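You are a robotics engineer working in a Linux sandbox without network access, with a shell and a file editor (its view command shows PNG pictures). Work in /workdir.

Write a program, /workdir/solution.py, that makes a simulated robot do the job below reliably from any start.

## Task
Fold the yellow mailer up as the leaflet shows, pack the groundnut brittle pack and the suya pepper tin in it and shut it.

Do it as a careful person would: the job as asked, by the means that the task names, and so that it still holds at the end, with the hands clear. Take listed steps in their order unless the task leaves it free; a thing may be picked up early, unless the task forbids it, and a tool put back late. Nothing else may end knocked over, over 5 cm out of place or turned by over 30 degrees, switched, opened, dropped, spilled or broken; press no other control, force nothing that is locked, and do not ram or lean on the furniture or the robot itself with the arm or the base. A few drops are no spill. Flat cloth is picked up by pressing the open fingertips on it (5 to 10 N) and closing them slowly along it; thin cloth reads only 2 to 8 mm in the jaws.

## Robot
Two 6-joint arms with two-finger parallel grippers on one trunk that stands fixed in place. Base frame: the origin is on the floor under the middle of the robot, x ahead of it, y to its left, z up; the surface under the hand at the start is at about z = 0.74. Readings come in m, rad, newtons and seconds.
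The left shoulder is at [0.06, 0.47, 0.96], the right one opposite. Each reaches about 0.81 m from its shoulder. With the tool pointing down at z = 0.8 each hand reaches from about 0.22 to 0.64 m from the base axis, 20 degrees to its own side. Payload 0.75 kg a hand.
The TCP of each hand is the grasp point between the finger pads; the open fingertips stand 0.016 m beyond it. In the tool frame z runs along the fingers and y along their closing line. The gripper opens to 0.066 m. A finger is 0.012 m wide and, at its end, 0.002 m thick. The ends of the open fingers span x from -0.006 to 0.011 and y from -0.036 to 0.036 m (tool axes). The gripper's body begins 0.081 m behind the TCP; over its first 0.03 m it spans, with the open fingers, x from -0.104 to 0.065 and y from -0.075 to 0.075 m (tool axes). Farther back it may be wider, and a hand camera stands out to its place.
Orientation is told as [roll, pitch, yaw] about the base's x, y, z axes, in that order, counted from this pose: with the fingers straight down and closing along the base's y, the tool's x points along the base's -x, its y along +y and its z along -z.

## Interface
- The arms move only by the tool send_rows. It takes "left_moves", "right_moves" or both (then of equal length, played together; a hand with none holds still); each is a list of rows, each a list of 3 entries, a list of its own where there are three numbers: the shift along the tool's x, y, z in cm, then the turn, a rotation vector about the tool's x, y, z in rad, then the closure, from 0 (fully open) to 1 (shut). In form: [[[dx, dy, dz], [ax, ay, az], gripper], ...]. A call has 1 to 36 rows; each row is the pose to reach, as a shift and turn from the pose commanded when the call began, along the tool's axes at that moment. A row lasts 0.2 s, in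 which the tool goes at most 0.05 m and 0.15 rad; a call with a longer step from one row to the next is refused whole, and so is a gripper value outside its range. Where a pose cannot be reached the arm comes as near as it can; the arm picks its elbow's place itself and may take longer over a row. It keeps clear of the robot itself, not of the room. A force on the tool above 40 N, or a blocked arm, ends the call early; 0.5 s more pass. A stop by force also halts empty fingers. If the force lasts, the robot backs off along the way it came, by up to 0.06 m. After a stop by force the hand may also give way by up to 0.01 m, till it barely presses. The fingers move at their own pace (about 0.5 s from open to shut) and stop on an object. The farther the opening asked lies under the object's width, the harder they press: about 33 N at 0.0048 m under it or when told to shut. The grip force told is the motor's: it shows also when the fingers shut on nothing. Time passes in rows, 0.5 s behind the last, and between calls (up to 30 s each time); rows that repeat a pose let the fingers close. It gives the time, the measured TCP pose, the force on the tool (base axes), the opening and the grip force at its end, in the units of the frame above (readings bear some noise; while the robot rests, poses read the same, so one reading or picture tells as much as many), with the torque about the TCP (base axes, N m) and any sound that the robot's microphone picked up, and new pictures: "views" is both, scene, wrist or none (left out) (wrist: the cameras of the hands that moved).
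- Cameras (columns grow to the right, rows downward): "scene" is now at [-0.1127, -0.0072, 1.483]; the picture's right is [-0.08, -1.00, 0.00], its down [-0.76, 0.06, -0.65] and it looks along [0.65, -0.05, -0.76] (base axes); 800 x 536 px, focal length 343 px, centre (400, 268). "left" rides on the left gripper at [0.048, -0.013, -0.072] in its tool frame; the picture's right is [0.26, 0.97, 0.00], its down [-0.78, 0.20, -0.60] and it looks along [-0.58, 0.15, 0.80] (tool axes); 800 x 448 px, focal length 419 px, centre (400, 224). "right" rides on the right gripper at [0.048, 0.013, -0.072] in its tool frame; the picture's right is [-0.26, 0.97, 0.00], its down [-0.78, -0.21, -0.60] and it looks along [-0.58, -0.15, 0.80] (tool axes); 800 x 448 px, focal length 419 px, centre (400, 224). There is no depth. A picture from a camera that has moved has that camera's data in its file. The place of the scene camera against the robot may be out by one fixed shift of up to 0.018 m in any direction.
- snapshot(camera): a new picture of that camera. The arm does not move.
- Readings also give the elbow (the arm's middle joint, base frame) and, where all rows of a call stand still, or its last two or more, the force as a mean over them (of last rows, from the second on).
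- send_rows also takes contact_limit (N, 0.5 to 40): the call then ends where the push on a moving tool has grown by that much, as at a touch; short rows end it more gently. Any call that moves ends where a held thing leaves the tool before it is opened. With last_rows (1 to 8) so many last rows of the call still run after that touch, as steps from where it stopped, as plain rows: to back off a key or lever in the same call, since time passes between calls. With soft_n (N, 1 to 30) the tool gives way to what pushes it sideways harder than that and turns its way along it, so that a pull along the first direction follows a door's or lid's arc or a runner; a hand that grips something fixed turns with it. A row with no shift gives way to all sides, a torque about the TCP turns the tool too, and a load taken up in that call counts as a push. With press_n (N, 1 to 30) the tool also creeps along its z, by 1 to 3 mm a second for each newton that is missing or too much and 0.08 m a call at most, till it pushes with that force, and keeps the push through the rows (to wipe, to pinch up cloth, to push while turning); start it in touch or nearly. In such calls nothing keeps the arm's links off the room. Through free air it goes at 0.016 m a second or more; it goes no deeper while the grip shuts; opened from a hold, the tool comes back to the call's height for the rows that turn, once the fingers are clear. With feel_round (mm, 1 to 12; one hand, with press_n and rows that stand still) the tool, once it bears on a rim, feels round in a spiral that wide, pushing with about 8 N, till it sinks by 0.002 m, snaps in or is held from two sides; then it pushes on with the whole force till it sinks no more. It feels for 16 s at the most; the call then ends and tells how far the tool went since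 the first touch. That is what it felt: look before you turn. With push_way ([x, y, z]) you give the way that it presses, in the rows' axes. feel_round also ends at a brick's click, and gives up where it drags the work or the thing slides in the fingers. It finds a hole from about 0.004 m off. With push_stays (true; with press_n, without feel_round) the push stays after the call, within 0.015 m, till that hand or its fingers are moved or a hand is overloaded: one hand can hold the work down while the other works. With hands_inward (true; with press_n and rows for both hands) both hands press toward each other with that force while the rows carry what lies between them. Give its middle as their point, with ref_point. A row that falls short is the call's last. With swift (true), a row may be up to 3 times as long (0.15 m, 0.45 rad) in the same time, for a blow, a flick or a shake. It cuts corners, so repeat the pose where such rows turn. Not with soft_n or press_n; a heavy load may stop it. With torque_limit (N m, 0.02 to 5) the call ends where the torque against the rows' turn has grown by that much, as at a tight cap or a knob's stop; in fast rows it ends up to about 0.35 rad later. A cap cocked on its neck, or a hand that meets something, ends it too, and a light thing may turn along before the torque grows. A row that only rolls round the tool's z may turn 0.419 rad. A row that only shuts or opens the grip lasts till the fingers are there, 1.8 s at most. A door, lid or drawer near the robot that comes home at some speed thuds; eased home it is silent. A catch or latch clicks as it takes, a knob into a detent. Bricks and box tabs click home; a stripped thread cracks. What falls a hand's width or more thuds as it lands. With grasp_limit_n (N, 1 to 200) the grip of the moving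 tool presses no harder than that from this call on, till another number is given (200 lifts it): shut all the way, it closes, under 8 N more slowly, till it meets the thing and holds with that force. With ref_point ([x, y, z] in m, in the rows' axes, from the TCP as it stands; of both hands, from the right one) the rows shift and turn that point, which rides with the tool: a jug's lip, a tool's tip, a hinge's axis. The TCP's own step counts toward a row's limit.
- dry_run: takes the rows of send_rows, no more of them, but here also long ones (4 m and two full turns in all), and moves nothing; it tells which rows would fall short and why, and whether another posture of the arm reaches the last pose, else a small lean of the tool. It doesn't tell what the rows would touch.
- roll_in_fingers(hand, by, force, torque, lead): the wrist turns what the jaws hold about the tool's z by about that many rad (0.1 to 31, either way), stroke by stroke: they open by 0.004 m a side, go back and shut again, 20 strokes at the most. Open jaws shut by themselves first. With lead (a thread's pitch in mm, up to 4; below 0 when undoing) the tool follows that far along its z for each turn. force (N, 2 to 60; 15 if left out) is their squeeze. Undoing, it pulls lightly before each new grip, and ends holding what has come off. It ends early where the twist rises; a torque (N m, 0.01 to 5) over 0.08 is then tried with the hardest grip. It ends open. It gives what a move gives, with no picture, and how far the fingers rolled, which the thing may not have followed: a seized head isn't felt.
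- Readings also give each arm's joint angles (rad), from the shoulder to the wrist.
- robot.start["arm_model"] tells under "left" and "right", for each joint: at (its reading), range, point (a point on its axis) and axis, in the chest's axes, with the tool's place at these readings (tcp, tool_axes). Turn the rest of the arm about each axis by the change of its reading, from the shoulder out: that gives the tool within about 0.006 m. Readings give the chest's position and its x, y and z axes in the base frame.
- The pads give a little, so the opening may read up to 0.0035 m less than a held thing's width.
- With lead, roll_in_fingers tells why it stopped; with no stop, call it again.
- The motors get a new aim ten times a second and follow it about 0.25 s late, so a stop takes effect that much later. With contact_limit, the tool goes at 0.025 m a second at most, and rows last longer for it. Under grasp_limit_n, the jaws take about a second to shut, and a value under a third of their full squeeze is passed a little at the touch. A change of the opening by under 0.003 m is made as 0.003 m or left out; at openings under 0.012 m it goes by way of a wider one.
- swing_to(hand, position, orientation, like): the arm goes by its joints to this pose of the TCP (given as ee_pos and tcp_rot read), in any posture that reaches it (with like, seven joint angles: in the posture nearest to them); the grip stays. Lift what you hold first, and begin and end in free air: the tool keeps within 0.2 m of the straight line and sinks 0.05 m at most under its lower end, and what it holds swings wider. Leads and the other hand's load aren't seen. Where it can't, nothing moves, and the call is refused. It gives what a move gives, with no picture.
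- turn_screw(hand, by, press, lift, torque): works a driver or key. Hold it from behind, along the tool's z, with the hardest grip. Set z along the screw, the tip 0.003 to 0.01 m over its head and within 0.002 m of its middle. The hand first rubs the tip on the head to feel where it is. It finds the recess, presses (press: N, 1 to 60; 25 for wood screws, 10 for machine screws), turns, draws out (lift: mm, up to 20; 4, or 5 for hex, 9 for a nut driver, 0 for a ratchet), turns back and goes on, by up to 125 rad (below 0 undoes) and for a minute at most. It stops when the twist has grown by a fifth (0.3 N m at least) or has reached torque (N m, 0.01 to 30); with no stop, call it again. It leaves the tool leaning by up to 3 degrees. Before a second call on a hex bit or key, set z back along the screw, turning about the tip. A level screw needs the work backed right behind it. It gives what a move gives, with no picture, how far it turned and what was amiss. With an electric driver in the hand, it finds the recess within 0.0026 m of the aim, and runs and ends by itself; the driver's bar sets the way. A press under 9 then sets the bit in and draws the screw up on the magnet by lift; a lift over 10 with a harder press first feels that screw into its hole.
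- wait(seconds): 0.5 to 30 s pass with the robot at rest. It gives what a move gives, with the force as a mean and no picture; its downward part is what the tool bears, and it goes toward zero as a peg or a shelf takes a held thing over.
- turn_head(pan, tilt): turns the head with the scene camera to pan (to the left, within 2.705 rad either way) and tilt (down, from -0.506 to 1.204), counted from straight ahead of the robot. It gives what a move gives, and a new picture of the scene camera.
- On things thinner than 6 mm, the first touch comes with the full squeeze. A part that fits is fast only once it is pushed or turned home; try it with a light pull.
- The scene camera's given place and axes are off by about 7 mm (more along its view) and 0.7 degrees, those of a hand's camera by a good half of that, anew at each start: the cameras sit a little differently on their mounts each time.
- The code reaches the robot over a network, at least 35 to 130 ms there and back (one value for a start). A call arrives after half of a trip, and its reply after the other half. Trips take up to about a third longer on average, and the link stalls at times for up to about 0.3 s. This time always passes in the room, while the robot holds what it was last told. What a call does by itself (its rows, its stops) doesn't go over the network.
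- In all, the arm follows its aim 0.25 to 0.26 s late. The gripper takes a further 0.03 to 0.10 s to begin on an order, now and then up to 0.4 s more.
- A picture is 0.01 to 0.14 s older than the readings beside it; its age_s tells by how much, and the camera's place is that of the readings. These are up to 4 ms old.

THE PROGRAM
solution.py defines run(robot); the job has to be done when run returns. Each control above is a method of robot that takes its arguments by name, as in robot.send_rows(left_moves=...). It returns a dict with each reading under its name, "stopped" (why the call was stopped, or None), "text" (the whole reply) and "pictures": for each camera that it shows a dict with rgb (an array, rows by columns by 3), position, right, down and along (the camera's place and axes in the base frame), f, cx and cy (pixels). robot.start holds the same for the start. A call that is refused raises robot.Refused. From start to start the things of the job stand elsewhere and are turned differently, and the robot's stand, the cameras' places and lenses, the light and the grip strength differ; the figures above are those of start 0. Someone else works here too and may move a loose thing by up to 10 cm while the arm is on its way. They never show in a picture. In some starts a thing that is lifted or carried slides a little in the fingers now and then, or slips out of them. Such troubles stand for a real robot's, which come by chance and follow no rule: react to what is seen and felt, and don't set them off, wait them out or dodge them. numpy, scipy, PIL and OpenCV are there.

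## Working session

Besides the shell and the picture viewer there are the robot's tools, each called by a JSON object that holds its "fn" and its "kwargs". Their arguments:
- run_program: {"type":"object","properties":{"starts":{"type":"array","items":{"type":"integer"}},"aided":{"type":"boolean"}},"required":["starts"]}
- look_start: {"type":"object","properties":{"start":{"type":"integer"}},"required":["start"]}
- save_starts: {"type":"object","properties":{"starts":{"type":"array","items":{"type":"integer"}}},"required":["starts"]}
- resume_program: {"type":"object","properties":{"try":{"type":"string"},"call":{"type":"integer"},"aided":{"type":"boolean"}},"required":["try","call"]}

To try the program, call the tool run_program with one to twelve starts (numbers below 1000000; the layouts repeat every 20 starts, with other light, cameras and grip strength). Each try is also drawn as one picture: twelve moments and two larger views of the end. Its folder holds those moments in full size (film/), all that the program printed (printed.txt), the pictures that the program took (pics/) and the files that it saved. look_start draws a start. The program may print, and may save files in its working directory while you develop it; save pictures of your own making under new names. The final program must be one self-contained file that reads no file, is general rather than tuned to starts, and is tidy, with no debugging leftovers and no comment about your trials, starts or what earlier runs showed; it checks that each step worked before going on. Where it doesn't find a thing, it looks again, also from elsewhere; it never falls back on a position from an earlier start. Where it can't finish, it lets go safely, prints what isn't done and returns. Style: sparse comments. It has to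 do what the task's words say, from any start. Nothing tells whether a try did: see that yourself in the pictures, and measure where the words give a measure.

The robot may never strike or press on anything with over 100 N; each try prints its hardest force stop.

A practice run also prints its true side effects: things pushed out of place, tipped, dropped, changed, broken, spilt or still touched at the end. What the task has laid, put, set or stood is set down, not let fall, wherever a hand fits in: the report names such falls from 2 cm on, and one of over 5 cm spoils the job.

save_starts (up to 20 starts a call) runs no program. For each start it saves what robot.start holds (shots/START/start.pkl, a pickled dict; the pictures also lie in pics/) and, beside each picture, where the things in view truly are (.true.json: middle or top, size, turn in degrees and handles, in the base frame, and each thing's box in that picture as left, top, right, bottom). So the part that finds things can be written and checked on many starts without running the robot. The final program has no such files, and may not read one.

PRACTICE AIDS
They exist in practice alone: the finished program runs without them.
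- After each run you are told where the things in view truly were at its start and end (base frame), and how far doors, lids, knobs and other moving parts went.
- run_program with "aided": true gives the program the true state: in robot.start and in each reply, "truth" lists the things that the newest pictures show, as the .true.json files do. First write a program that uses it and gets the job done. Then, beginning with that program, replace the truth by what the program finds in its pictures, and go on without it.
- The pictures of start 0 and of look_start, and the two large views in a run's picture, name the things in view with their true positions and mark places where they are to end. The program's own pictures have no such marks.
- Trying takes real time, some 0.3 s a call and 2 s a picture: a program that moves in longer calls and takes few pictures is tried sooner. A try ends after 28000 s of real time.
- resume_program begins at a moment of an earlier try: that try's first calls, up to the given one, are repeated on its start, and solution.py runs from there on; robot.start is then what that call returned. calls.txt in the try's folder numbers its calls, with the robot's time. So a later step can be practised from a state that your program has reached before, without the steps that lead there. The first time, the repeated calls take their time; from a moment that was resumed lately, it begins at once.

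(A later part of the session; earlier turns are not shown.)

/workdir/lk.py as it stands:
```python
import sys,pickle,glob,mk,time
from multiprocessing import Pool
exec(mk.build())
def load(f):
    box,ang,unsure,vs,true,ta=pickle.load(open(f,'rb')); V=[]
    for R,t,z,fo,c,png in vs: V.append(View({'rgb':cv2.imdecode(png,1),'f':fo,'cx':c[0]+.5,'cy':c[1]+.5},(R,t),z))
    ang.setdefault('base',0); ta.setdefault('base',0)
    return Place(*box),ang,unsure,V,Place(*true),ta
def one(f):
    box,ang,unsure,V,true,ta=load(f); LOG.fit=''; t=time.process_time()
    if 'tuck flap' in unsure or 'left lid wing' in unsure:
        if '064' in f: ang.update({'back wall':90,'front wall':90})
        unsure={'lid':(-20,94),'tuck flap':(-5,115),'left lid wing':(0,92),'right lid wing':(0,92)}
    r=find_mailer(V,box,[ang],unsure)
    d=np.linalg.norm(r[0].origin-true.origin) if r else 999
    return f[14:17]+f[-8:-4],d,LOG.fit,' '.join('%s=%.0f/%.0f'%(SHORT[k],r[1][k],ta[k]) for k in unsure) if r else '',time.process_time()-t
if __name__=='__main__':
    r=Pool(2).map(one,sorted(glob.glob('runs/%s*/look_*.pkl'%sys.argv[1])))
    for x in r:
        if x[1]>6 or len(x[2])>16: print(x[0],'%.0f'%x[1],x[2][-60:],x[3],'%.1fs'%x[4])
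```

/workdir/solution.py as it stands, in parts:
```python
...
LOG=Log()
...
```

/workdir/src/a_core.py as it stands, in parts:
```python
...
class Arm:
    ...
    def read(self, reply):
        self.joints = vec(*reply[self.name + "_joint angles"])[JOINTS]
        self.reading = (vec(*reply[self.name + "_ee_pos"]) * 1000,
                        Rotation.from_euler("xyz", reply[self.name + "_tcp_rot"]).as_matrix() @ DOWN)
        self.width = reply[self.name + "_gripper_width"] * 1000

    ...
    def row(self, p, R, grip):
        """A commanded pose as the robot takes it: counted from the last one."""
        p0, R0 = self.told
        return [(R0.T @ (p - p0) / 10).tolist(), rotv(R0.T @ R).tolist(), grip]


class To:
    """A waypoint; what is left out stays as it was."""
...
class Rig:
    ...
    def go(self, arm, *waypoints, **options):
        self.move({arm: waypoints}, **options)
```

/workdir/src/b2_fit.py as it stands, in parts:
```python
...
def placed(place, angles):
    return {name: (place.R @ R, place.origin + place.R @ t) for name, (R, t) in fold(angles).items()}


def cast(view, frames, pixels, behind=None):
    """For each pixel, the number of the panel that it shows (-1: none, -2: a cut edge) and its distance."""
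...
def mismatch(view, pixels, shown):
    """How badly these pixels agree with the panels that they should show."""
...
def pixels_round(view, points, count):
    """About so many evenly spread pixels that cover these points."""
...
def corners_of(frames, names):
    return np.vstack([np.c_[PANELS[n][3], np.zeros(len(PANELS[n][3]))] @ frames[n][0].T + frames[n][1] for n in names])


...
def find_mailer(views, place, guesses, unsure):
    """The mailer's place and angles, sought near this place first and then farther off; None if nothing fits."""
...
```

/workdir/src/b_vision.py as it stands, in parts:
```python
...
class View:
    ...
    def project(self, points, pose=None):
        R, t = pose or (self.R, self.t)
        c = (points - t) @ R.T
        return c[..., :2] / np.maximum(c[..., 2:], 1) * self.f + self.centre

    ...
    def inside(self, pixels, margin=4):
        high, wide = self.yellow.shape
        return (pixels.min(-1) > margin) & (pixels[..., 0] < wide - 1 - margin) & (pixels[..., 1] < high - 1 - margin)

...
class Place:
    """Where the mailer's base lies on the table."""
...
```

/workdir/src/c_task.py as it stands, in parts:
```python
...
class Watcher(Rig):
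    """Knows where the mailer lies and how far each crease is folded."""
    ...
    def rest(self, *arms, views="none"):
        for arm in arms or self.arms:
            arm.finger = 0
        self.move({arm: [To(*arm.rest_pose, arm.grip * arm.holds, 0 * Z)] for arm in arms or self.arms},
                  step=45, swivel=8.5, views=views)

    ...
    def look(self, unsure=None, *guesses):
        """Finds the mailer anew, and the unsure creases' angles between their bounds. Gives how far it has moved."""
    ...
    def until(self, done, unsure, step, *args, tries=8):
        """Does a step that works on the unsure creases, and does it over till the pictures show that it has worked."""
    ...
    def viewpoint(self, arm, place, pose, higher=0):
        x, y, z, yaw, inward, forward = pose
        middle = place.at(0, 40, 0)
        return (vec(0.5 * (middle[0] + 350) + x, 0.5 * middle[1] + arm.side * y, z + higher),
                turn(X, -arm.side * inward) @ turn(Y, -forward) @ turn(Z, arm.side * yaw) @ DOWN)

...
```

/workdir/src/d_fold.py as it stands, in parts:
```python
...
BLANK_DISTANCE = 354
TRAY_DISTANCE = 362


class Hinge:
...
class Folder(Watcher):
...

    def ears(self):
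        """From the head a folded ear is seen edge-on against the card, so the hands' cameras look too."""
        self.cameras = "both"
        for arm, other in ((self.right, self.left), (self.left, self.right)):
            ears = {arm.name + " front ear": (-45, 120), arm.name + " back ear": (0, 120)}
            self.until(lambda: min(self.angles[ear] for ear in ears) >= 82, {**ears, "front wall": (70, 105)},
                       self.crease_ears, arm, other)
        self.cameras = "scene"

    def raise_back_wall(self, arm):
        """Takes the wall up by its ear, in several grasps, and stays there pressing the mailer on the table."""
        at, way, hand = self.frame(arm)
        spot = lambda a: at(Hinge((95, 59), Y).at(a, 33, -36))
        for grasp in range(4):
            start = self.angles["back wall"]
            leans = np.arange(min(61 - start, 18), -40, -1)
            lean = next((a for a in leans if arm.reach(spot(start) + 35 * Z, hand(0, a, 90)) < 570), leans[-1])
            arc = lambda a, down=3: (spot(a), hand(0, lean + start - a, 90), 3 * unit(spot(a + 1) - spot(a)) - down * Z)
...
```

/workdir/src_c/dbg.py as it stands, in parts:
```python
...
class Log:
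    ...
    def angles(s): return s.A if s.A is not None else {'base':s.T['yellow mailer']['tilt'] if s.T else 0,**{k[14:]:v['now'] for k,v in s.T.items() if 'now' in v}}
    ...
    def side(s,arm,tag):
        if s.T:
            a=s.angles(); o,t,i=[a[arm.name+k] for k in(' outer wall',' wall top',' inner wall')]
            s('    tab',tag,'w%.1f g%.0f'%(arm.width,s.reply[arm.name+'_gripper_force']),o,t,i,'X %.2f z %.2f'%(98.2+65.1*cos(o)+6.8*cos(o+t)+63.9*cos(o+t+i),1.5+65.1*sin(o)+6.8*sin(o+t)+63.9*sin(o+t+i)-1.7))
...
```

```bash
cd /workdir && for d in runs/107_*; do echo == $d; grep -h "look3.*be=\|STOP" $d/log.txt | cut -c1-170; done
```

```text
== runs/107_start241
  look3 r0 q0.95 o0.95 (364 -0 -93) d(0.1 2.1 0.1) rfe=43/93 rbe=90/91 F=87/87
  look3 r0 q0.96 o0.94 (365 -2 -93) d(-0.5 1.5 -0.2) rfe=58/97 rbe=91/91 F=87/87
  look3 r0 q0.96 o0.95 (367 -4 -93) d(-0.6 1.4 -0.3) rfe=58/99 rbe=91/91 F=87/87
  look3 r0 q0.96 o0.94 (368 -6 -94) d(-0.1 1.7 0.2) rfe=100/100 rbe=91/91 F=87/87
  look3 r0 q0.95 o0.94 (369 -4 -93) d(-0.3 0.8 0.3) lfe=111/92 lbe=91/90 F=87/87
== runs/107_start242
  look3 r0 q0.95 o0.92 (358 -9 -87) d(1.3 -0.3 -0.1) rfe=93/92 rbe=9/9 F=87/87
  look3 r0 q0.97 o0.92 (359 -11 -87) d(1.5 0.1 0.3) rfe=93/92 rbe=88/88 F=87/87
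  look3 r0 q0.96 o0.92 (362 -6 -85) d(1.0 -0.2 -0.4) lfe=96/92 lbe=93/91 F=91/87
== runs/107_start243
  look3 r0 q0.85 o0.94 (368 -4 -91) d(-0.5 4.3 -0.0) rfe=93/93 rbe=87/87 F=86/88
  look3 r0 q0.93 o0.94 (355 0 -91) d(-0.4 4.2 -0.7) lfe=7/92 lbe=87/87 F=90/87
  look3 r0 q0.92 o0.95 (357 2 -91) d(-0.3 3.6 -0.4) lfe=6/97 lbe=85/87 F=90/88
  look3 r0 q0.92 o0.94 (360 4 -91) d(-0.7 3.1 -0.5) lfe=6/100 lbe=87/86 F=87/88
  look3 r0 q0.91 o0.93 (363 6 -91) d(-0.3 4.5 -0.0) lfe=11/101 lbe=87/86 F=87/87
  look3 r0 q0.86 o0.93 (365 8 -90) d(-0.3 4.1 -0.5) lfe=6/102 lbe=87/86 F=87/88
  look3 r0 q0.91 o0.93 (368 9 -89) d(-0.5 4.3 0.1) lfe=6/102 lbe=87/86 F=87/88
  look3 r0 q0.88 o0.94 (352 2 -90) d(-0.5 3.8 -0.2) lfe=17/102 lbe=87/86 F=90/88
  look3 r0 q0.90 o0.94 (356 4 -90) d(-0.3 3.9 -0.1) lfe=12/102 lbe=87/86 F=86/88
== runs/107_start244
  look3 r0 q0.96 o0.96 (374 3 -90) d(-0.4 0.8 -0.2) rfe=93/91 rbe=88/88 F=88/88
  look3 r0 q0.95 o0.96 (363 3 -91) d(-0.8 0.6 -0.1) lfe=93/91 lbe=85/86 F=88/87
== runs/107_start245
76 crease_front_wall:12 |L p(-22 -37 43) e(2 -23 16) F(6 2 -3) w0 |R p(-16 75 5) e(-1 1 1) F(3 -4 1) w0 STOP stopped in row 26 (right hand): the force on the tool passed 
STOPPED stopped in row 26 (right hand): the force on the tool passed its limit at 40 N (the readings are from after the stop); the commanded pose is now the measured one
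  look3 r0 q0.91 o0.97 (360 -4 -87) d(1.1 0.7 0.3) rfe=91/91 rbe=86/86 F=88/88
  look3 r0 q0.91 o0.96 (364 -3 -87) d(1.3 0.1 0.3) lfe=93/93 lbe=88/88 F=87/87
== runs/107_start246
  look3 r0 q0.96 o0.91 (359 -44 -97) d(0.5 1.2 -0.1) rfe=53/92 rbe=88/89 F=87/88
  look3 r0 q0.96 o0.91 (362 -46 -97) d(0.6 0.4 -0.3) rfe=58/96 rbe=89/89 F=86/87
  look3 r0 q0.96 o0.90 (352 -42 -96) d(1.0 0.7 -0.0) rfe=64/99 rbe=89/89 F=87/88
  look3 r0 q0.95 o0.91 (354 -43 -96) d(0.7 0.1 -0.1) rfe=102/101 rbe=90/89 F=87/88
  look3 r0 q0.95 o0.91 (356 -43 -97) d(1.0 0.1 0.4) lfe=120/92 lbe=85/87 F=86/87
== runs/107_start250
80 crease_front_wall:12 |L p(-20 -40 45) e(4 -26 17) F(3 -1 -2) w0 |R p(-17 75 5) e(-2 1 0) F(-2 2 -0) w0 STOP stopped in row 26 (right hand): the force on the tool passe
STOPPED stopped in row 26 (right hand): the force on the tool passed its limit at 40 N (the readings are from after the stop); the commanded pose is now the measured one
  look3 r0 q0.92 o0.94 (356 -15 -89) d(0.4 -0.5 0.1) rfe=35/91 rbe=91/89 F=88/88
  look3 r0 q0.95 o0.95 (358 -17 -89) d(0.1 0.5 0.6) rfe=29/96 rbe=91/89 F=88/88
  look3 r0 q0.95 o0.95 (360 -18 -89) d(1.6 0.7 0.8) rfe=32/99 rbe=91/89 F=89/88
  look3 r0 q0.94 o0.95 (361 -19 -88) d(0.5 -0.6 1.1) rfe=29/100 rbe=90/89 F=88/88
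  look3 r0 q0.95 o0.95 (363 -21 -88) d(1.0 0.5 1.0) rfe=26/101 rbe=90/89 F=89/88
  look3 r0 q0.95 o0.94 (364 -23 -88) d(0.8 0.5 0.3) rfe=29/101 rbe=90/89 F=88/88
  look3 r0 q0.95 o0.95 (366 -24 -88) d(-0.0 0.0 0.6) rfe=101/101 rbe=90/89 F=88/88
  look3 r0 q0.90 o0.95 (369 -23 -88) d(0.8 -0.4 0.6) lfe=93/92 lbe=88/88 F=87/88
== runs/107_start430
STOPPED the groundnut brittle pack has been moved
  look3 r0 q0.95 o0.93 (363 -3 -92) d(0.0 0.1 0.6) rfe=97/92 rbe=90/89 F=91/86
  look3 r0 q0.92 o0.93 (362 -1 -91) d(0.3 0.2 0.8) lfe=108/91 lbe=92/91 F=91/87
```

```bash
cd /workdir && cat > ov.py <<'EOF'
from lk import *
out=[]
for f in sys.argv[1:]:
    box,ang,unsure,V,true,ta=load(f); row=[]
    r=find_mailer(V,box,[ang],unsure); P,A=r
    for v in V:
        im=v.rgb[...,::-1].copy(); fr=placed(P,A)
        for n in unsure:
            cv2.polylines(im,[np.int32(v.project(corners_of(fr,[n])))],True,(255,0,0),1)
        row.append(cv2.resize(im[190:330,290:540] if v.zoom==1 else im,(500,280)))
    out.append(np.hstack(row))
cv2.imwrite('m1.png',np.vstack(out))
EOF
python3 ov.py $(ls runs/107_start243/look_*.pkl | tail -1) $(ls runs/107_start246/look_*.pkl | tail -1) $(ls runs/107_start244/look_*.pkl | tail -1)
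```

```text
(no output)
```

View /workdir/m1.png

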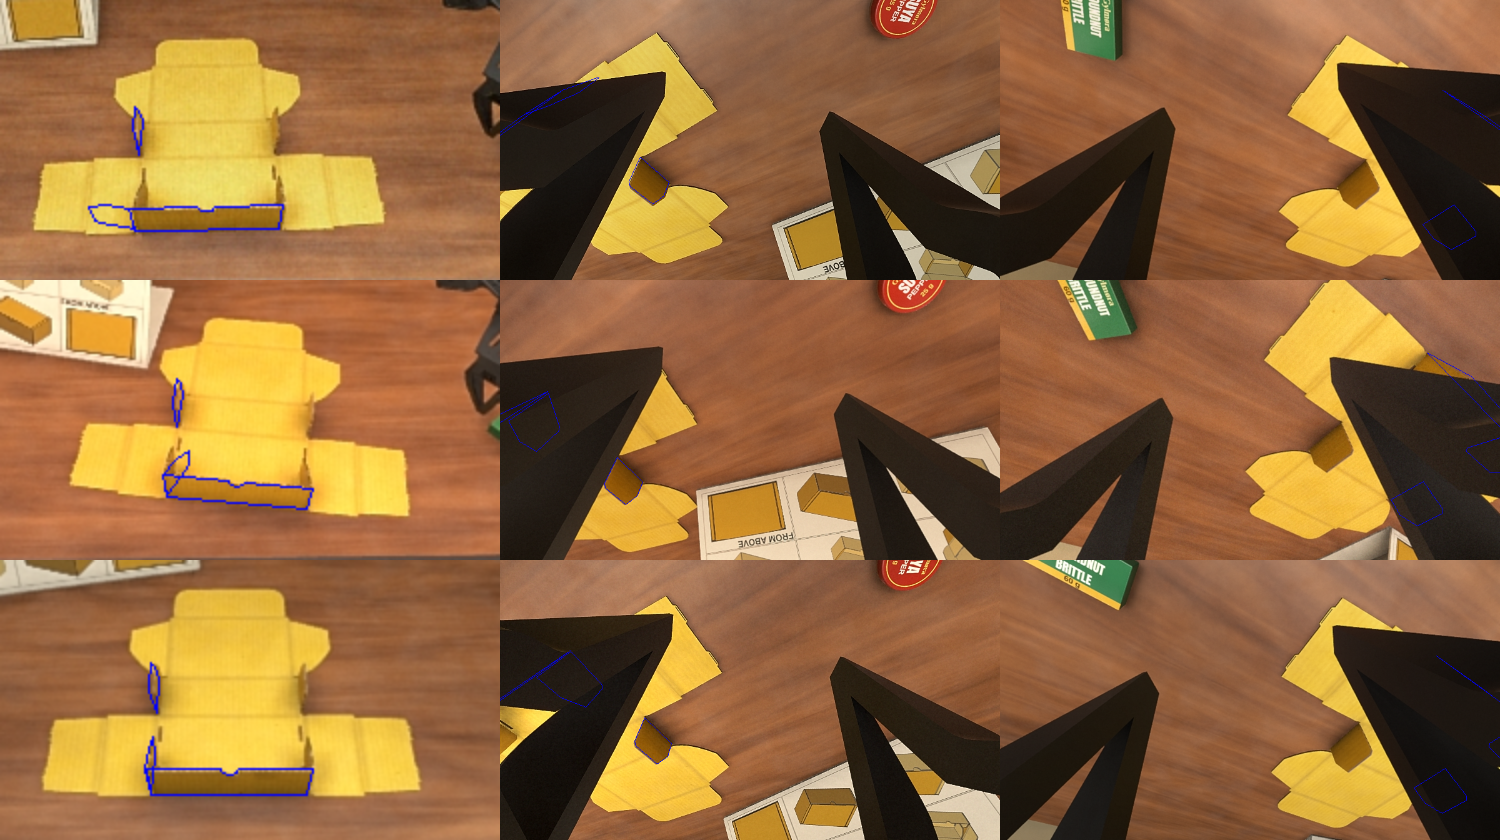

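```bash
cd /workdir && sed -n '/^class Rig/,$p' src/a_core.py | head -150; cat > vp.py <<'EOF'
from lk import *
import base64
f=sorted(glob.glob('runs/107_start244/look_*.pkl'))[-1]
box,ang,unsure,V,true,ta=load(f)
n,st,T,err=pickle.load(open('runs/107_start244/state_5.pkl','rb'))
W=Watcher.__new__(Watcher); W.__dict__.update(st)
res=[]
for pose in product((-40,-20,0,20),(200,230,260),(860,900,930),(-60,-75,-90,-105),(0,10,20),(0,)):
    sc=[]
    for arm,v in zip(W.arms,V[1:]):
        free=np.pad(1-v.arms.astype(np.uint8),1); D=cv2.distanceTransform(free,cv2.DIST_L2,5)[1:-1,1:-1]
        p0,R0=arm.rest_pose
        Rc=v.R@R0; tc=(v.t-p0)@R0
        for dy,yaw in((0,-90),(-50,-97),(50,-83)):
            P=Place(360,dy,yaw); p,R=W.viewpoint(arm,P,pose)
            cam=(Rc@R.T,p+R@tc)
            pts=np.vstack([corners_of(placed(P,{**ang,'front wall':88,arm.name+' front ear':a}),[arm.name+' front ear']) for a in(0,50,90,105)])
            px=np.int32(v.project(pts,cam)); ok=v.inside(px)
            sc.append(D[px[:,1].clip(0,447),px[:,0].clip(0,799)].min()*ok.all())
    res.append((min(sc),np.mean(sc),pose))
for r in sorted(res,key=lambda r:(r[0],r[1]),reverse=True)[:12]: print(r)
EOF
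python3 vp.py
```

```text
class Rig:
    """Both arms and the calls that move them."""

    def __init__(self, robot):
        self.robot = robot
        self.left, self.right = self.arms = Arm("left", robot.start), Arm("right", robot.start)
        self.reply, self.pictures, self.clicks = robot.start, {}, 0

    def take(self, reply):
        self.reply, self.pictures = reply, dict(reply.get("pictures") or {})
        self.clicks += str(reply.get("heard")).count("click")
        for arm in self.arms:
            arm.read(reply)

    def swing(self, arm, p, R):
        """Goes to a pose by the joints, which also makes the commanded pose known again after a stop."""
        q = arm.solve(p - R @ arm.tip(), R, POSTURE)
        told = arm.chain(q - arm.offset)[:2]
        self.take(self.robot.swing_to(hand=arm.name, position=(told[0] / 1000).tolist(),
                                      like=np.insert(q, 2, 0).tolist(),
                                      orientation=Rotation.from_matrix(told[1] @ DOWN).as_euler("xyz").tolist()))
        arm.told, arm.q, arm.lean, arm.load = told, q, np.zeros(6), np.zeros(3)
        LOG.note(self, [arm])  #DBG

    def free_poses(self, arm, poses):
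        """How many of these poses, each with its load, the robot would go through before its own body is in the way."""
        model = copy(arm)
        rows = [model.row(*model.order(model.solve(p - R @ arm.tip(), R, model.q), load), arm.grip)
                for p, R, load in poses]
        short = re.search(r"fall short: row (\d+)", self.robot.dry_run(**{arm.name + "_moves": rows})["text"])
        return int(short[1]) - 1 if short else len(poses)

    def wait(self, seconds):
        if seconds:
            self.take(self.robot.wait(seconds=seconds))

    def move(self, paths, step=25.0, swivel=6.5, rest=0, views="none", **options):
        """Leads the arms together through their waypoints, at so many mm and degrees a row."""
        rows = {arm: [] for arm in paths}
        now = {arm: (*arm.aim, arm.grip, arm.load) for arm in paths}
        for i in range(max(map(len, paths.values()))):
            goal = {arm: tuple(old if new is None else new for old, new in zip(now[arm], path[i].values))
                    if i < len(path) else now[arm] for arm, path in paths.items()}
            spin = {arm: rotv(goal[arm][1] @ now[arm][1].T) for arm in paths}
            count = 1
            for arm in paths:
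                angle = np.linalg.norm(spin[arm])
                way = np.linalg.norm(goal[arm][0] - now[arm][0]) + angle * np.linalg.norm(arm.tip())
                way += abs(goal[arm][2] - now[arm][2]) * 25
                way += np.linalg.norm(goal[arm][3] - now[arm][3]) * 2
                count = max(count, int(np.ceil(max(way / step, np.degrees(angle) / swivel) - 1e-3)))
            for arm in paths:
                for f in np.arange(1, count + 1) / count:
                    p, grip, load = (now[arm][k] + f * (goal[arm][k] - now[arm][k]) for k in (0, 2, 3))
                    R = rotm(spin[arm] * f) @ now[arm][1]
                    q = arm.solve(p - R @ arm.tip(grip), R, arm.q)
                    LOG.reach(arm, q, p - R @ arm.tip(grip), R, grip)  #DBG
                    rows[arm].append((*arm.order(q, load), float(np.clip(grip, 0, 1))))
            now = goal
        self.play({arm: rows[arm] + rows[arm][-1:] * rest for arm in paths}, views, **options)

    def play(self, rows, views, **options):
        """Sends commanded poses. Card that slides off an open, pushing hand stops a call too, but is no mishap."""
        rows = within_limits({arm: [(*arm.told, arm.grip)] + rows[arm] for arm in rows})
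        total = min(map(len, rows.values()))
        for first in range(0, total, 36):
            moves = {}
            for arm in rows:
                moves[arm.name + "_moves"] = [arm.row(*row) for row in rows[arm][first:first + 36]]
                *arm.told, arm.grip = rows[arm][first:first + 36][-1]
            if first + 36 >= total and views != "none":
                options["views"] = views
            self.take(self.robot.send_rows(**moves, **options))
            LOG.note(self, list(rows))  #DBG
            stop = self.reply["stopped"]
            slid = re.search(r"row (\d+) \((left|right) hand\): the held thing left", stop or "")
            if slid:
                held = {arm: rows.get(arm, [(*arm.told, arm.grip)] * total) for arm in self.arms}
                remaining = {arm: held[arm][min(first + int(slid[1]), total) - 1:] for arm in self.arms}
                if remaining[getattr(self, slid[2])][0][2] < 0.99:
                    for arm in self.arms:
                        arm.told, arm.grip = copy(arm).give_way(), remaining[arm][0][2]
                    return self.play(remaining, views)
            short = [arm for arm in rows if re.search(arm.name + r" hand out of reach.*short by (?!0\.0 m)",
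                                                      self.reply["text"])]
            if stop or short:
                for arm in self.arms if stop else short:
                    arm.give_way()
                raise Stopped(stop or "out of reach")

    def go(self, arm, *waypoints, **options):
        self.move({arm: waypoints}, **options)
(np.float32(89.922485), np.float32(117.64858), (-40, 260, 930, -105, 10, 0))
(np.float32(87.575195), np.float32(117.91111), (-40, 260, 930, -105, 0, 0))
(np.float32(84.69458), np.float32(109.145226), (-40, 260, 900, -105, 0, 0))
(np.float32(83.93799), np.float32(114.77726), (-40, 230, 930, -105, 0, 0))
(np.float32(78.0), np.float32(112.81783), (-40, 260, 900, -105, 10, 0))
(np.float32(77.903885), np.float32(105.817314), (-40, 230, 900, -105, 10, 0))
(np.float32(76.09458), np.float32(105.798195), (-40, 260, 860, -105, 10, 0))
(np.float32(76.0), np.float32(96.333336), (-40, 260, 900, -105, 20, 0))
(np.float32(71.0), np.float32(107.72196), (-40, 230, 900, -105, 0, 0))
(np.float32(70.0), np.float32(104.05013), (-40, 200, 900, -105, 0, 0))
(np.float32(70.0), np.float32(94.166664), (-40, 200, 930, -105, 0, 0))
(np.float32(67.0), np.float32(105.95426), (-40, 260, 860, -105, 20, 0))
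```

```bash
cd /workdir && cp src_c/d_fold.py src/d_fold.py && python3 - <<'EOF'
p='src/d_fold.py'; s=open(p).read()
old=s[s.index('    def ears(self):'):s.index('    def raise_back_wall')]
new='''    def ears_are_in(self, arm):
        """The head sees a folded front ear edge-on against the card, so the hand looks at it from the side."""
        front = arm.name + " front ear"
        if self.angles[arm.name + " back ear"] < 82:
            return False
        with suppress(Stopped):
            self.go(arm, To(*self.viewpoint(arm, self.box, EAR_VIEW)), step=40, swivel=8, rest=1, views="both")
            self.look({front: (-45, 120)})
        self.rest(arm)
        return self.angles[front] >= 82

    def ears(self):
        for arm, other in ((self.right, self.left), (self.left, self.right)):
            unsure = {arm.name + " front ear": (-45, 120), arm.name + " back ear": (0, 120), "front wall": (70, 105)}
            self.until(partial(self.ears_are_in, arm), unsure, self.crease_ears, arm, other)

'''
s=s.replace(old,new).replace("TRAY_DISTANCE = 362\n","TRAY_DISTANCE = 362\nEAR_VIEW = (-30, 260, 930, -105, 10, 0)\n")
open(p,'w').write(s)
EOF
diff -r src src_c; grep -h "checkpoint 4" runs/107_start{243,250,241,246}/log.txt; SNAP=0 python3 mk.py 4 4 107_start243
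```

```text
diff -r src/d_fold.py src_c/d_fold.py
7d6
< EAR_VIEW = (-30, 260, 930, -105, 10, 0)
270,280d268
<     def ears_are_in(self, arm):
<         """The head sees a folded front ear edge-on against the card, so the hand looks at it from the side."""
<         front = arm.name + " front ear"
<         if self.angles[arm.name + " back ear"] < 82:
<             return False
<         with suppress(Stopped):
<             self.go(arm, To(*self.viewpoint(arm, self.box, EAR_VIEW)), step=40, swivel=8, rest=1, views="both")
<             self.look({front: (-45, 120)})
<         self.rest(arm)
<         return self.angles[front] >= 82
< 
283,284c271,273
<             unsure = {arm.name + " front ear": (-45, 120), arm.name + " back ear": (0, 120), "front wall": (70, 105)}
<             self.until(partial(self.ears_are_in, arm), unsure, self.crease_ears, arm, other)
---
>             ears = {arm.name + " front ear": (-45, 120), arm.name + " back ear": (0, 120)}
>             self.until(lambda: min(self.angles[ear] for ear in ears) >= 82, {**ears, "front wall": (70, 105)},
>                        self.crease_ears, arm, other)
== checkpoint 4 call 71 t 188.5 clicks 0
== checkpoint 4 call 101 t 256.7 clicks 0
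== checkpoint 4 call 70 t 187.3 clicks 0
== checkpoint 4 call 70 t 182.0 clicks 0
runs/107_start243 ['== checkpoint 4 call 71 t 188.5 clicks 0\n']
2058 lines
```

{"fn": "resume_program", "kwargs": {"try": "107_start243", "call": 71, "aided": true}}

```text
start 243: the program ran to its end; ended at 299 s after 40 calls; force stops 0; side effects: none; picture: runs/108_start243/film.png
truly, at the start (base frame, m): yellow mailer middle [0.324, -0.097, 0.741], turned -61.0 degrees; groundnut brittle pack middle [0.546, -0.266, 0.749], turned 15.0 degrees; yellow mailer inside top [0.327, -0.096, 0.743], turned -61.0 degrees; suya pepper tin middle [0.509, 0.209, 0.749], turned -52.0 degrees; yellow mailer left back ear middle [0.344, 0.052, 0.741], turned to 0.0 degrees (shut 90.0, open 0.0); yellow mailer left lid wing middle [0.429, 0.088, 0.741], turned to 0.0 degrees (shut 90.0, open 0.0); yellow mailer left wall top middle [0.243, 0.049, 0.741], turned to 0.0 degrees (shut 90.0, open 0.0); yellow mailer left outer wall middle [0.26, 0.017, 0.741], turned to -0.0 degrees (shut 90.0, open 0.0); yellow mailer left inner wall middle [0.226, 0.079, 0.741], turned to 0.0 degrees (shut 90.0, open 0.0); yellow mailer back wall middle [0.404, -0.053, 0.741], turned to -0.0 degrees (shut 90.0, open 0.0); yellow mailer lid middle [0.482, -0.01, 0.741], turned to -0.0 degrees (shut 90.0, open 0.0); yellow mailer right wall top middle [0.404, -0.244, 0.741], turned to 0.0 degrees (shut 90.0, open 0.0); yellow mailer right inner wall middle [0.421, -0.274, 0.741], turned to 0.0 degrees (shut 90.0, open 0.0); yellow mailer right outer wall middle [0.387, -0.212, 0.741], turned to -0.0 degrees (shut 90.0, open 0.0); yellow mailer right front ear middle [0.303, -0.247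, 0.741], turned to -0.0 degrees (shut 90.0, open 0.0); yellow mailer tuck flap middle [0.558, 0.032, 0.741], turned to -0.0 degrees (shut 90.0, open 0.0)
truly, at the end (base frame, m): yellow mailer middle [0.363, 0.006, 0.742], turned -90.0 degrees; groundnut brittle pack middle [0.4, -0.446, 0.749], turned 15.0 degrees; yellow mailer inside top [0.367, 0.006, 0.743], turned -90.0 degrees; suya pepper tin middle [0.386, 0.462, 0.749], turned -42.0 degrees; yellow mailer right inner wall middle [0.362, -0.197, 0.743], turned to 0.0 degrees (shut 90.0, open 0.0); yellow mailer left inner wall middle [0.365, 0.208, 0.742], turned to -0.0 degrees (shut 90.0, open 0.0); yellow mailer right wall top middle [0.362, -0.161, 0.742], turned to 0.7 degrees (shut 90.0, open 0.0); yellow mailer left wall top middle [0.364, 0.172, 0.742], turned to -0.0 degrees (shut 90.0, open 0.0); yellow mailer right outer wall middle [0.362, -0.125, 0.742], turned to 0.3 degrees (shut 90.0, open 0.0); yellow mailer left outer wall middle [0.364, 0.137, 0.742], turned to 0.0 degrees (shut 90.0, open 0.0); yellow mailer right front ear middle [0.328, -0.088, 0.774], turned to 92.9 degrees (shut 90.0, open 0.0); yellow mailer left front ear middle [0.33, 0.099, 0.774], turned to 93.4 degrees (shut 90.0, open 0.0); yellow mailer right back ear middle [0.452, -0.091, 0.768], turned to 87.2 degrees (shut 90.0, open 0.0); yellow mailer left back ear middle [0.454, 0.101, 0.768], turned to 87.4 degrees (shut 90.0, open 0.0); yellow mailer right lid wing middle [0.544, -0.107, 0.742], turned to 0.4 degrees (shut 90.0, open 0.0); yellow mailer front wall middle [0.303, 0.006, 0.774], turned to 87.8 degrees (shut 90.0, open 0.0)
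truly, parts that move: yellow mailer left back ear turns from 90 (shut) to 0 (open) degrees: 0 at the start, 0 to 166.1 on the way, 87.4 at the end; yellow mailer left lid wing turns from 90 (shut) to 0 (open) degrees: 0 at the start, 0 to 0.2 on the way, 0.2 at the end; yellow mailer left wall top turns from 90 (shut) to 0 (open) degrees: 0 at the start, 0 to 0 on the way, -0 at the end; yellow mailer left outer wall turns from 90 (shut) to 0 (open) degrees: -0 at the start, -0 to 0.1 on the way, 0 at the end; yellow mailer left inner wall turns from 90 (shut) to 0 (open) degrees: 0 at the start, 0 to 0 on the way, -0 at the end; yellow mailer back wall turns from 90 (shut) to 0 (open) degrees: -0 at the start, -0 to -0 on the way, 0 at the end; yellow mailer lid turns from 90 (shut) to 0 (open) degrees: -0 at the start, -0 to -0 on the way, 0 at the end; yellow mailer right wall top turns from 90 (shut) to 0 (open) degrees: 0 at the start, 0 to 0.8 on the way, 0.7 at the end
The mailer is folded, packed and shut.
```

```bash
cd /workdir; grep -h "look\|STOP\|REACH\|DECK\|ears_are" runs/108_start243/log.txt | cut -c1-170; ls runs/108_start243/look_*; cat > ov.py <<'EOF'
from lk import *
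out=[]
for f in sys.argv[1:]:
    box,ang,unsure,V,true,ta=load(f); row=[]
    if len(V)<2 or len(unsure)!=1 or not list(unsure)[0].endswith('front ear'): continue
    r=find_mailer(V,box,[ang],unsure); P,A=r; name=list(unsure)[0]
    for v in V:
        im=v.rgb[...,::-1].copy(); fr=placed(P,A)
        cv2.polylines(im,[np.int32(v.project(corners_of(fr,[name])))],True,(255,0,0),1)
        row.append(cv2.resize(im[190:330,290:540] if v.zoom==1 else im,(600,336)))
        tried=np.arange(-45,121,9.); frames=[placed(P,{**A,name:a}) for a in tried]
        px=pixels_round(v,np.vstack([corners_of(x,[name]) for x in frames]),9000)
        behind=cast(v,{n:x for n,x in frames[0].items() if n!=name},px)
        c=np.array([mismatch(v,px,cast(v,{name:x[name]},px,behind)[0]) for x in frames]); print(name,v.zoom,(c-c.min()).round().astype(int))
    out.append(np.hstack(row))
cv2.imwrite('m1.png',np.vstack(out))
EOF
python3 ov.py runs/108_start243/look_*.pkl
```

```text
  look2 r0 q0.96 o0.96 (360 -4 -91) d(0.5 2.4 0.2) 
  look1 r0 q0.94 o0.93 (365 -4 -90) d(-0.1 2.6 0.1) rfe=93/93 rbe=87/87 F=88/88
90 ears_are_in:6 |R p(258 -14 191) e(0 1 1) F(3 -4 -1) w66   
  look2 r0 q0.93 o0.94 (365 -4 -90) d(-0.1 2.5 0.1) rfe=93/93
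  look2 r0 q0.89 o0.94 (365 -4 -90) d(-0.6 2.2 0.1) 
  look1 r0 q0.95 o0.93 (369 -2 -91) d(1.1 2.3 -0.2) lfe=94/93 lbe=88/87 F=87/88
110 ears_are_in:6 |L p(-260 -22 191) e(1 0 1) F(-4 -5 -1) w66   
  look2 r0 q0.93 o0.94 (371 -2 -91) d(0.4 4.0 -0.4) lfe=95/93
runs/108_start243/look_072.pkl
runs/108_start243/look_089.pkl
runs/108_start243/look_090.pkl
runs/108_start243/look_092.pkl
runs/108_start243/look_109.pkl
runs/108_start243/look_110.pkl
right front ear 1 [111 103  80  56  35  28  29  27  25  23  21  21  22  25  23   0   4  17  21]
right front ear 3 [1994 1837 1626 1363 1062  680  385  382  440  433  391  305  198   86    8    0   36  155  257]
left front ear 1 [88 75 54 35 23 23 22 22 21 20 20 20 22 24 23  8  0 17 21]
left front ear 3 [1868 1690 1473 1211  901  523  269  334  408  425  397  343  259  147   48    0   31   98  161]
```

View /workdir/m1.png

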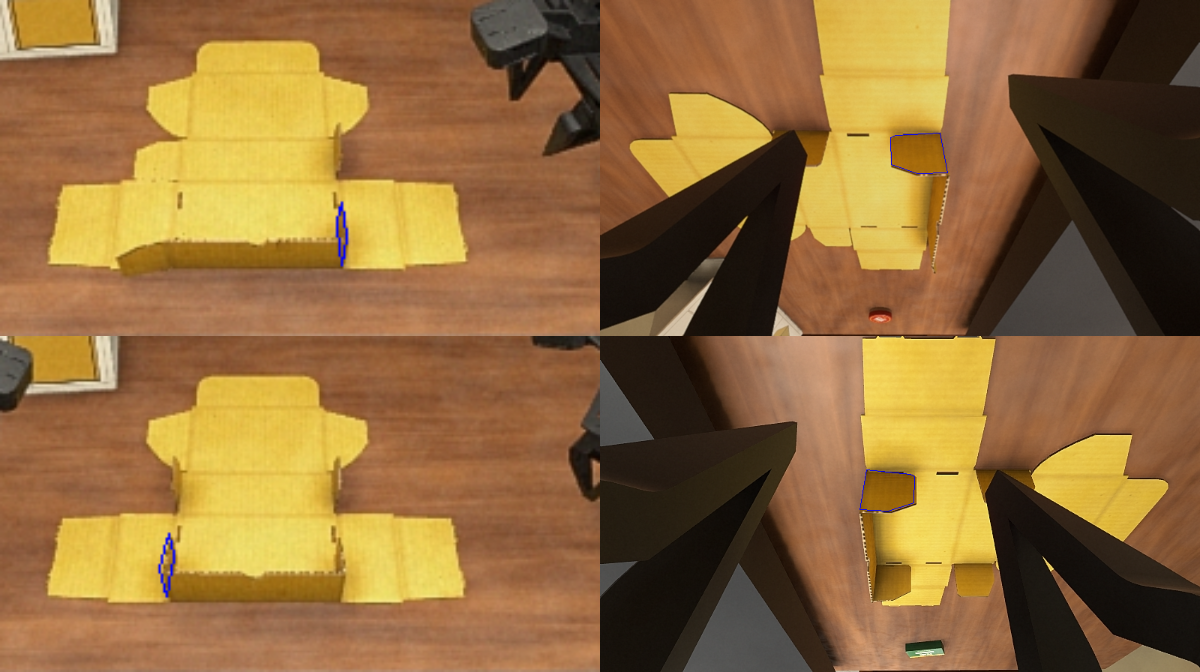

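```bash
cd /workdir && python3 wrap.py; python3 mk.py final && cp solution.py final_d.py && rm -rf src_d && cp -r src src_d && diff final_c.py solution.py; grep -c "LOG\|truth\|DBG" solution.py; awk 'length>120' solution.py | wc -l
```

```text
1874 lines
1000a1001
> EAR_VIEW = (-30, 260, 930, -105, 10, 0)
1260a1262,1272
>     def ears_are_in(self, arm):
>         """The head sees a folded front ear edge-on against the card, so the hand looks at it from the side."""
>         front = arm.name + " front ear"
>         if self.angles[arm.name + " back ear"] < 82:
>             return False
>         with suppress(Stopped):
>             self.go(arm, To(*self.viewpoint(arm, self.box, EAR_VIEW)), step=40, swivel=8, rest=1, views="both")
>             self.look({front: (-45, 120)})
>         self.rest(arm)
>         return self.angles[front] >= 82
> 
1263,1265c1275,1276
<             ears = {arm.name + " front ear": (-45, 120), arm.name + " back ear": (0, 120)}
<             self.until(lambda: min(self.angles[ear] for ear in ears) >= 82, {**ears, "front wall": (70, 105)},
<                        self.crease_ears, arm, other)
---
>             unsure = {arm.name + " front ear": (-45, 120), arm.name + " back ear": (0, 120), "front wall": (70, 105)}
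>             self.until(partial(self.ears_are_in, arm), unsure, self.crease_ears, arm, other)
0
0
```

{"fn": "run_program", "kwargs": {"starts": [430,440,441,442,443,444,445,446,447,448,449]}}

```text
start 430: the program ran to its end; ended at 913 s after 342 calls; force stops 2, the hardest at 40 N; side effects: none; picture: runs/109_start430/film.png
truly, at the start (base frame, m): yellow mailer middle [0.324, -0.113, 0.741], turned -106.0 degrees; groundnut brittle pack middle [0.439, -0.325, 0.749], turned 133.0 degrees; yellow mailer inside top [0.328, -0.114, 0.743], turned -106.0 degrees; suya pepper tin middle [0.427, 0.196, 0.749], turned -99.0 degrees; yellow mailer left inner wall middle [0.381, 0.081, 0.741], turned to 0.0 degrees (shut 90.0, open 0.0); yellow mailer left wall top middle [0.371, 0.047, 0.741], turned to 0.0 degrees (shut 90.0, open 0.0); yellow mailer left outer wall middle [0.361, 0.012, 0.741], turned to -0.0 degrees (shut 90.0, open 0.0); yellow mailer left front ear middle [0.271, 0.028, 0.741], turned to -0.0 degrees (shut 90.0, open 0.0); yellow mailer left back ear middle [0.445, -0.022, 0.741], turned to 0.0 degrees (shut 90.0, open 0.0); yellow mailer front wall middle [0.236, -0.088, 0.741], turned to 0.0 degrees (shut 90.0, open 0.0); yellow mailer right back ear middle [0.376, -0.255, 0.741], turned to 0.0 degrees (shut 90.0, open 0.0); yellow mailer right outer wall middle [0.287, -0.239, 0.741], turned to -0.0 degrees (shut 90.0, open 0.0); yellow mailer right wall top middle [0.277, -0.273, 0.741], turned to 0.0 degrees (shut 90.0, open 0.0); yellow mailer back wall middle [0.412, -0.139, 0.741], turned to -0.0 degrees (shut 90.0, open 0.0); yellow mailer left lid wing middle [0.53, -0.058, 0.741], turned to 0.0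 degrees (shut 90.0, open 0.0); yellow mailer right inner wall middle [0.267, -0.307, 0.741], turned to 0.0 degrees (shut 90.0, open 0.0)
truly, at the end (base frame, m): yellow mailer left wall top middle [0.36, 0.091, 0.807], turned to 79.9 degrees (shut 90.0, open 0.0); yellow mailer right wall top middle [0.366, -0.099, 0.807], turned to 83.8 degrees (shut 90.0, open 0.0); yellow mailer left outer wall middle [0.36, 0.095, 0.774], turned to 89.7 degrees (shut 90.0, open 0.0); yellow mailer left lid wing middle [0.361, 0.084, 0.78], turned to 89.1 degrees (shut 90.0, open 0.0); yellow mailer left inner wall middle [0.36, 0.088, 0.776], turned to 99.4 degrees (shut 90.0, open 0.0); yellow mailer right outer wall middle [0.366, -0.102, 0.774], turned to 89.6 degrees (shut 90.0, open 0.0); yellow mailer right lid wing middle [0.367, -0.091, 0.78], turned to 89.1 degrees (shut 90.0, open 0.0); yellow mailer right inner wall middle [0.366, -0.095, 0.775], turned to 95.5 degrees (shut 90.0, open 0.0); yellow mailer lid middle [0.363, -0.004, 0.804], turned to 91.2 degrees (shut 90.0, open 0.0); yellow mailer front wall middle [0.304, -0.006, 0.774], turned to 89.3 degrees (shut 90.0, open 0.0); yellow mailer tuck flap middle [0.307, -0.006, 0.773], turned to 88.4 degrees (shut 90.0, open 0.0); yellow mailer back wall middle [0.421, -0.002, 0.774], turned to 91.1 degrees (shut 90.0, open 0.0); leaflet middle [0.732, 0.143, 0.873], turned -71.0 degrees
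truly, parts that move: yellow mailer left inner wall turns from 90 (shut) to 0 (open) degrees: 0 at the start, 0 to 110.9 on the way, 99.4 at the end; yellow mailer left wall top turns from 90 (shut) to 0 (open) degrees: 0 at the start, -0.2 to 98.3 on the way, 79.9 at the end; yellow mailer left outer wall turns from 90 (shut) to 0 (open) degrees: -0 at the start, -0 to 90.5 on the way, 89.7 at the end; yellow mailer left front ear turns from 90 (shut) to 0 (open) degrees: -0 at the start, -33.1 to 170.5 on the way, 89.7 at the end; yellow mailer left back ear turns from 90 (shut) to 0 (open) degrees: 0 at the start, 0 to 170.8 on the way, 89.5 at the end; yellow mailer front wall turns from 90 (shut) to 0 (open) degrees: 0 at the start, 0 to 149.6 on the way, 89.3 at the end; yellow mailer right back ear turns from 90 (shut) to 0 (open) degrees: 0 at the start, 0 to 164.8 on the way, 89.5 at the end; yellow mailer right outer wall turns from 90 (shut) to 0 (open) degrees: -0 at the start, -0 to 90.4 on the way, 89.6 at the end
The mailer is folded, packed and shut.

start 440: the program ran to its end; ended at 705 s after 250 calls; force stops 0; side effects: none; picture: runs/109_start440/film.png
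truly, at the start (base frame, m): yellow mailer middle [0.38, -0.142, 0.741], turned -28.0 degrees; groundnut brittle pack middle [0.423, -0.402, 0.749], turned 6.0 degrees; yellow mailer inside top [0.382, -0.139, 0.743], turned -28.0 degrees; suya pepper tin middle [0.563, 0.239, 0.749], turned -50.0 degrees; yellow mailer left back ear middle [0.316, -0.006, 0.741], turned to 0.0 degrees (shut 90.0, open 0.0); yellow mailer left lid wing middle [0.368, 0.071, 0.741], turned to 0.0 degrees (shut 90.0, open 0.0); yellow mailer back wall middle [0.423, -0.061, 0.741], turned to -0.0 degrees (shut 90.0, open 0.0); yellow mailer lid middle [0.465, 0.018, 0.741], turned to -0.0 degrees (shut 90.0, open 0.0); yellow mailer left outer wall middle [0.265, -0.081, 0.741], turned to -0.0 degrees (shut 90.0, open 0.0); yellow mailer left wall top middle [0.233, -0.064, 0.741], turned to 0.0 degrees (shut 90.0, open 0.0); yellow mailer left inner wall middle [0.202, -0.048, 0.741], turned to 0.0 degrees (shut 90.0, open 0.0); yellow mailer tuck flap middle [0.506, 0.094, 0.741], turned to -0.0 degrees (shut 90.0, open 0.0); yellow mailer right front ear middle [0.445, -0.279, 0.741], turned to -0.0 degrees (shut 90.0, open 0.0); yellow mailer front wall middle [0.338, -0.223, 0.741], turned to 0.0 degrees (shut 90.0, open 0.0); yellow mailer left front ear middle [0.231, -0.165, 0.741], turned to -0.0 degrees (shut 90.0, open 0.0); yellow mailer right lid wing middle [0.564, -0.034, 0.741], turned to 0.0 degrees (shut 90.0, open 0.0)
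truly, at the end (base frame, m): yellow mailer left wall top middle [0.368, 0.096, 0.807], turned to 83.3 degrees (shut 90.0, open 0.0); yellow mailer right wall top middle [0.368, -0.095, 0.807], turned to 81.2 degrees (shut 90.0, open 0.0); yellow mailer left outer wall middle [0.368, 0.099, 0.774], turned to 89.6 degrees (shut 90.0, open 0.0); yellow mailer left lid wing middle [0.369, 0.088, 0.78], turned to 89.1 degrees (shut 90.0, open 0.0); yellow mailer left inner wall middle [0.368, 0.092, 0.775], turned to 96.0 degrees (shut 90.0, open 0.0); yellow mailer right outer wall middle [0.368, -0.098, 0.774], turned to 89.6 degrees (shut 90.0, open 0.0); yellow mailer right lid wing middle [0.369, -0.087, 0.78], turned to 89.1 degrees (shut 90.0, open 0.0); yellow mailer right inner wall middle [0.368, -0.091, 0.776], turned to 98.1 degrees (shut 90.0, open 0.0); yellow mailer lid middle [0.369, 0.0, 0.804], turned to 91.4 degrees (shut 90.0, open 0.0); yellow mailer front wall middle [0.309, 0.001, 0.774], turned to 89.4 degrees (shut 90.0, open 0.0); yellow mailer tuck flap middle [0.312, 0.001, 0.773], turned to 88.2 degrees (shut 90.0, open 0.0); yellow mailer back wall middle [0.426, 0.0, 0.774], turned to 90.9 degrees (shut 90.0, open 0.0); leaflet middle [0.79, 0.226, 0.873], turned -89.0 degrees
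truly, parts that move: yellow mailer left back ear turns from 90 (shut) to 0 (open) degrees: 0 at the start, 0 to 170.6 on the way, 89.5 at the end; yellow mailer left lid wing turns from 90 (shut) to 0 (open) degrees: 0 at the start, -3.5 to 91 on the way, 89.1 at the end; yellow mailer back wall turns from 90 (shut) to 0 (open) degrees: -0 at the start, -0.1 to 92.3 on the way, 90.9 at the end; yellow mailer lid turns from 90 (shut) to 0 (open) degrees: -0 at the start, -34.5 to 91.4 on the way, 91.4 at the end; yellow mailer left outer wall turns from 90 (shut) to 0 (open) degrees: -0 at the start, -0 to 90.4 on the way, 89.6 at the end; yellow mailer left wall top turns from 90 (shut) to 0 (open) degrees: 0 at the start, 0 to 98.3 on the way, 83.3 at the end; yellow mailer left inner wall turns from 90 (shut) to 0 (open) degrees: 0 at the start, -0.1 to 105.9 on the way, 96 at the end; yellow mailer tuck flap turns from 90 (shut) to 0 (open) degrees: -0 at the start, -3.7 to 125.8 on the way, 88.2 at the end
The mailer is folded, packed and shut.

start 441: the program ran to its end; ended at 695 s after 252 calls; force stops 0; side effects: none; picture: runs/109_start441/film.png
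truly, at the start (base frame, m): yellow mailer middle [0.319, 0.087, 0.741], turned -100.0 degrees; groundnut brittle pack middle [0.526, -0.193, 0.749], turned -97.0 degrees; yellow mailer inside top [0.323, 0.086, 0.743], turned -100.0 degrees; suya pepper tin middle [0.56, 0.285, 0.749], turned 7.0 degrees; yellow mailer right back ear middle [0.387, -0.048, 0.741], turned to 0.0 degrees (shut 90.0, open 0.0); yellow mailer right wall top middle [0.291, -0.078, 0.741], turned to 0.0 degrees (shut 90.0, open 0.0); yellow mailer right outer wall middle [0.297, -0.042, 0.741], turned to -0.0 degrees (shut 90.0, open 0.0); yellow mailer right inner wall middle [0.285, -0.113, 0.741], turned to 0.0 degrees (shut 90.0, open 0.0); yellow mailer left outer wall middle [0.341, 0.216, 0.741], turned to -0.0 degrees (shut 90.0, open 0.0); yellow mailer left back ear middle [0.428, 0.191, 0.741], turned to 0.0 degrees (shut 90.0, open 0.0); yellow mailer left wall top middle [0.347, 0.251, 0.741], turned to 0.0 degrees (shut 90.0, open 0.0); yellow mailer right lid wing middle [0.48, -0.053, 0.741], turned to 0.0 degrees (shut 90.0, open 0.0); yellow mailer right front ear middle [0.21, -0.018, 0.741], turned to -0.0 degrees (shut 90.0, open 0.0); yellow mailer left inner wall middle [0.353, 0.286, 0.741], turned to 0.0 degrees (shut 90.0, open 0.0); yellow mailer back wall middle [0.409, 0.071, 0.741], turned to -0.0 degrees (shut 90.0, open 0.0); yellow mailer left front ear middle [0.25, 0.221, 0.741], turned to -0.0 degrees (shut 90.0, open 0.0)
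truly, at the end (base frame, m): yellow mailer left wall top middle [0.368, 0.092, 0.807], turned to 80.4 degrees (shut 90.0, open 0.0); yellow mailer right wall top middle [0.371, -0.098, 0.807], turned to 83.0 degrees (shut 90.0, open 0.0); yellow mailer left outer wall middle [0.368, 0.096, 0.774], turned to 89.6 degrees (shut 90.0, open 0.0); yellow mailer right outer wall middle [0.371, -0.101, 0.774], turned to 89.6 degrees (shut 90.0, open 0.0); yellow mailer left lid wing middle [0.369, 0.085, 0.78], turned to 89.1 degrees (shut 90.0, open 0.0); yellow mailer left inner wall middle [0.368, 0.089, 0.776], turned to 98.9 degrees (shut 90.0, open 0.0); yellow mailer right lid wing middle [0.372, -0.09, 0.78], turned to 89.1 degrees (shut 90.0, open 0.0); yellow mailer right inner wall middle [0.37, -0.094, 0.775], turned to 96.3 degrees (shut 90.0, open 0.0); yellow mailer lid middle [0.37, -0.003, 0.804], turned to 91.5 degrees (shut 90.0, open 0.0); yellow mailer front wall middle [0.31, -0.004, 0.774], turned to 89.4 degrees (shut 90.0, open 0.0); yellow mailer tuck flap middle [0.313, -0.004, 0.773], turned to 88.1 degrees (shut 90.0, open 0.0); yellow mailer back wall middle [0.428, -0.002, 0.774], turned to 90.8 degrees (shut 90.0, open 0.0); leaflet middle [0.739, 0.37, 0.873], turned -96.0 degrees
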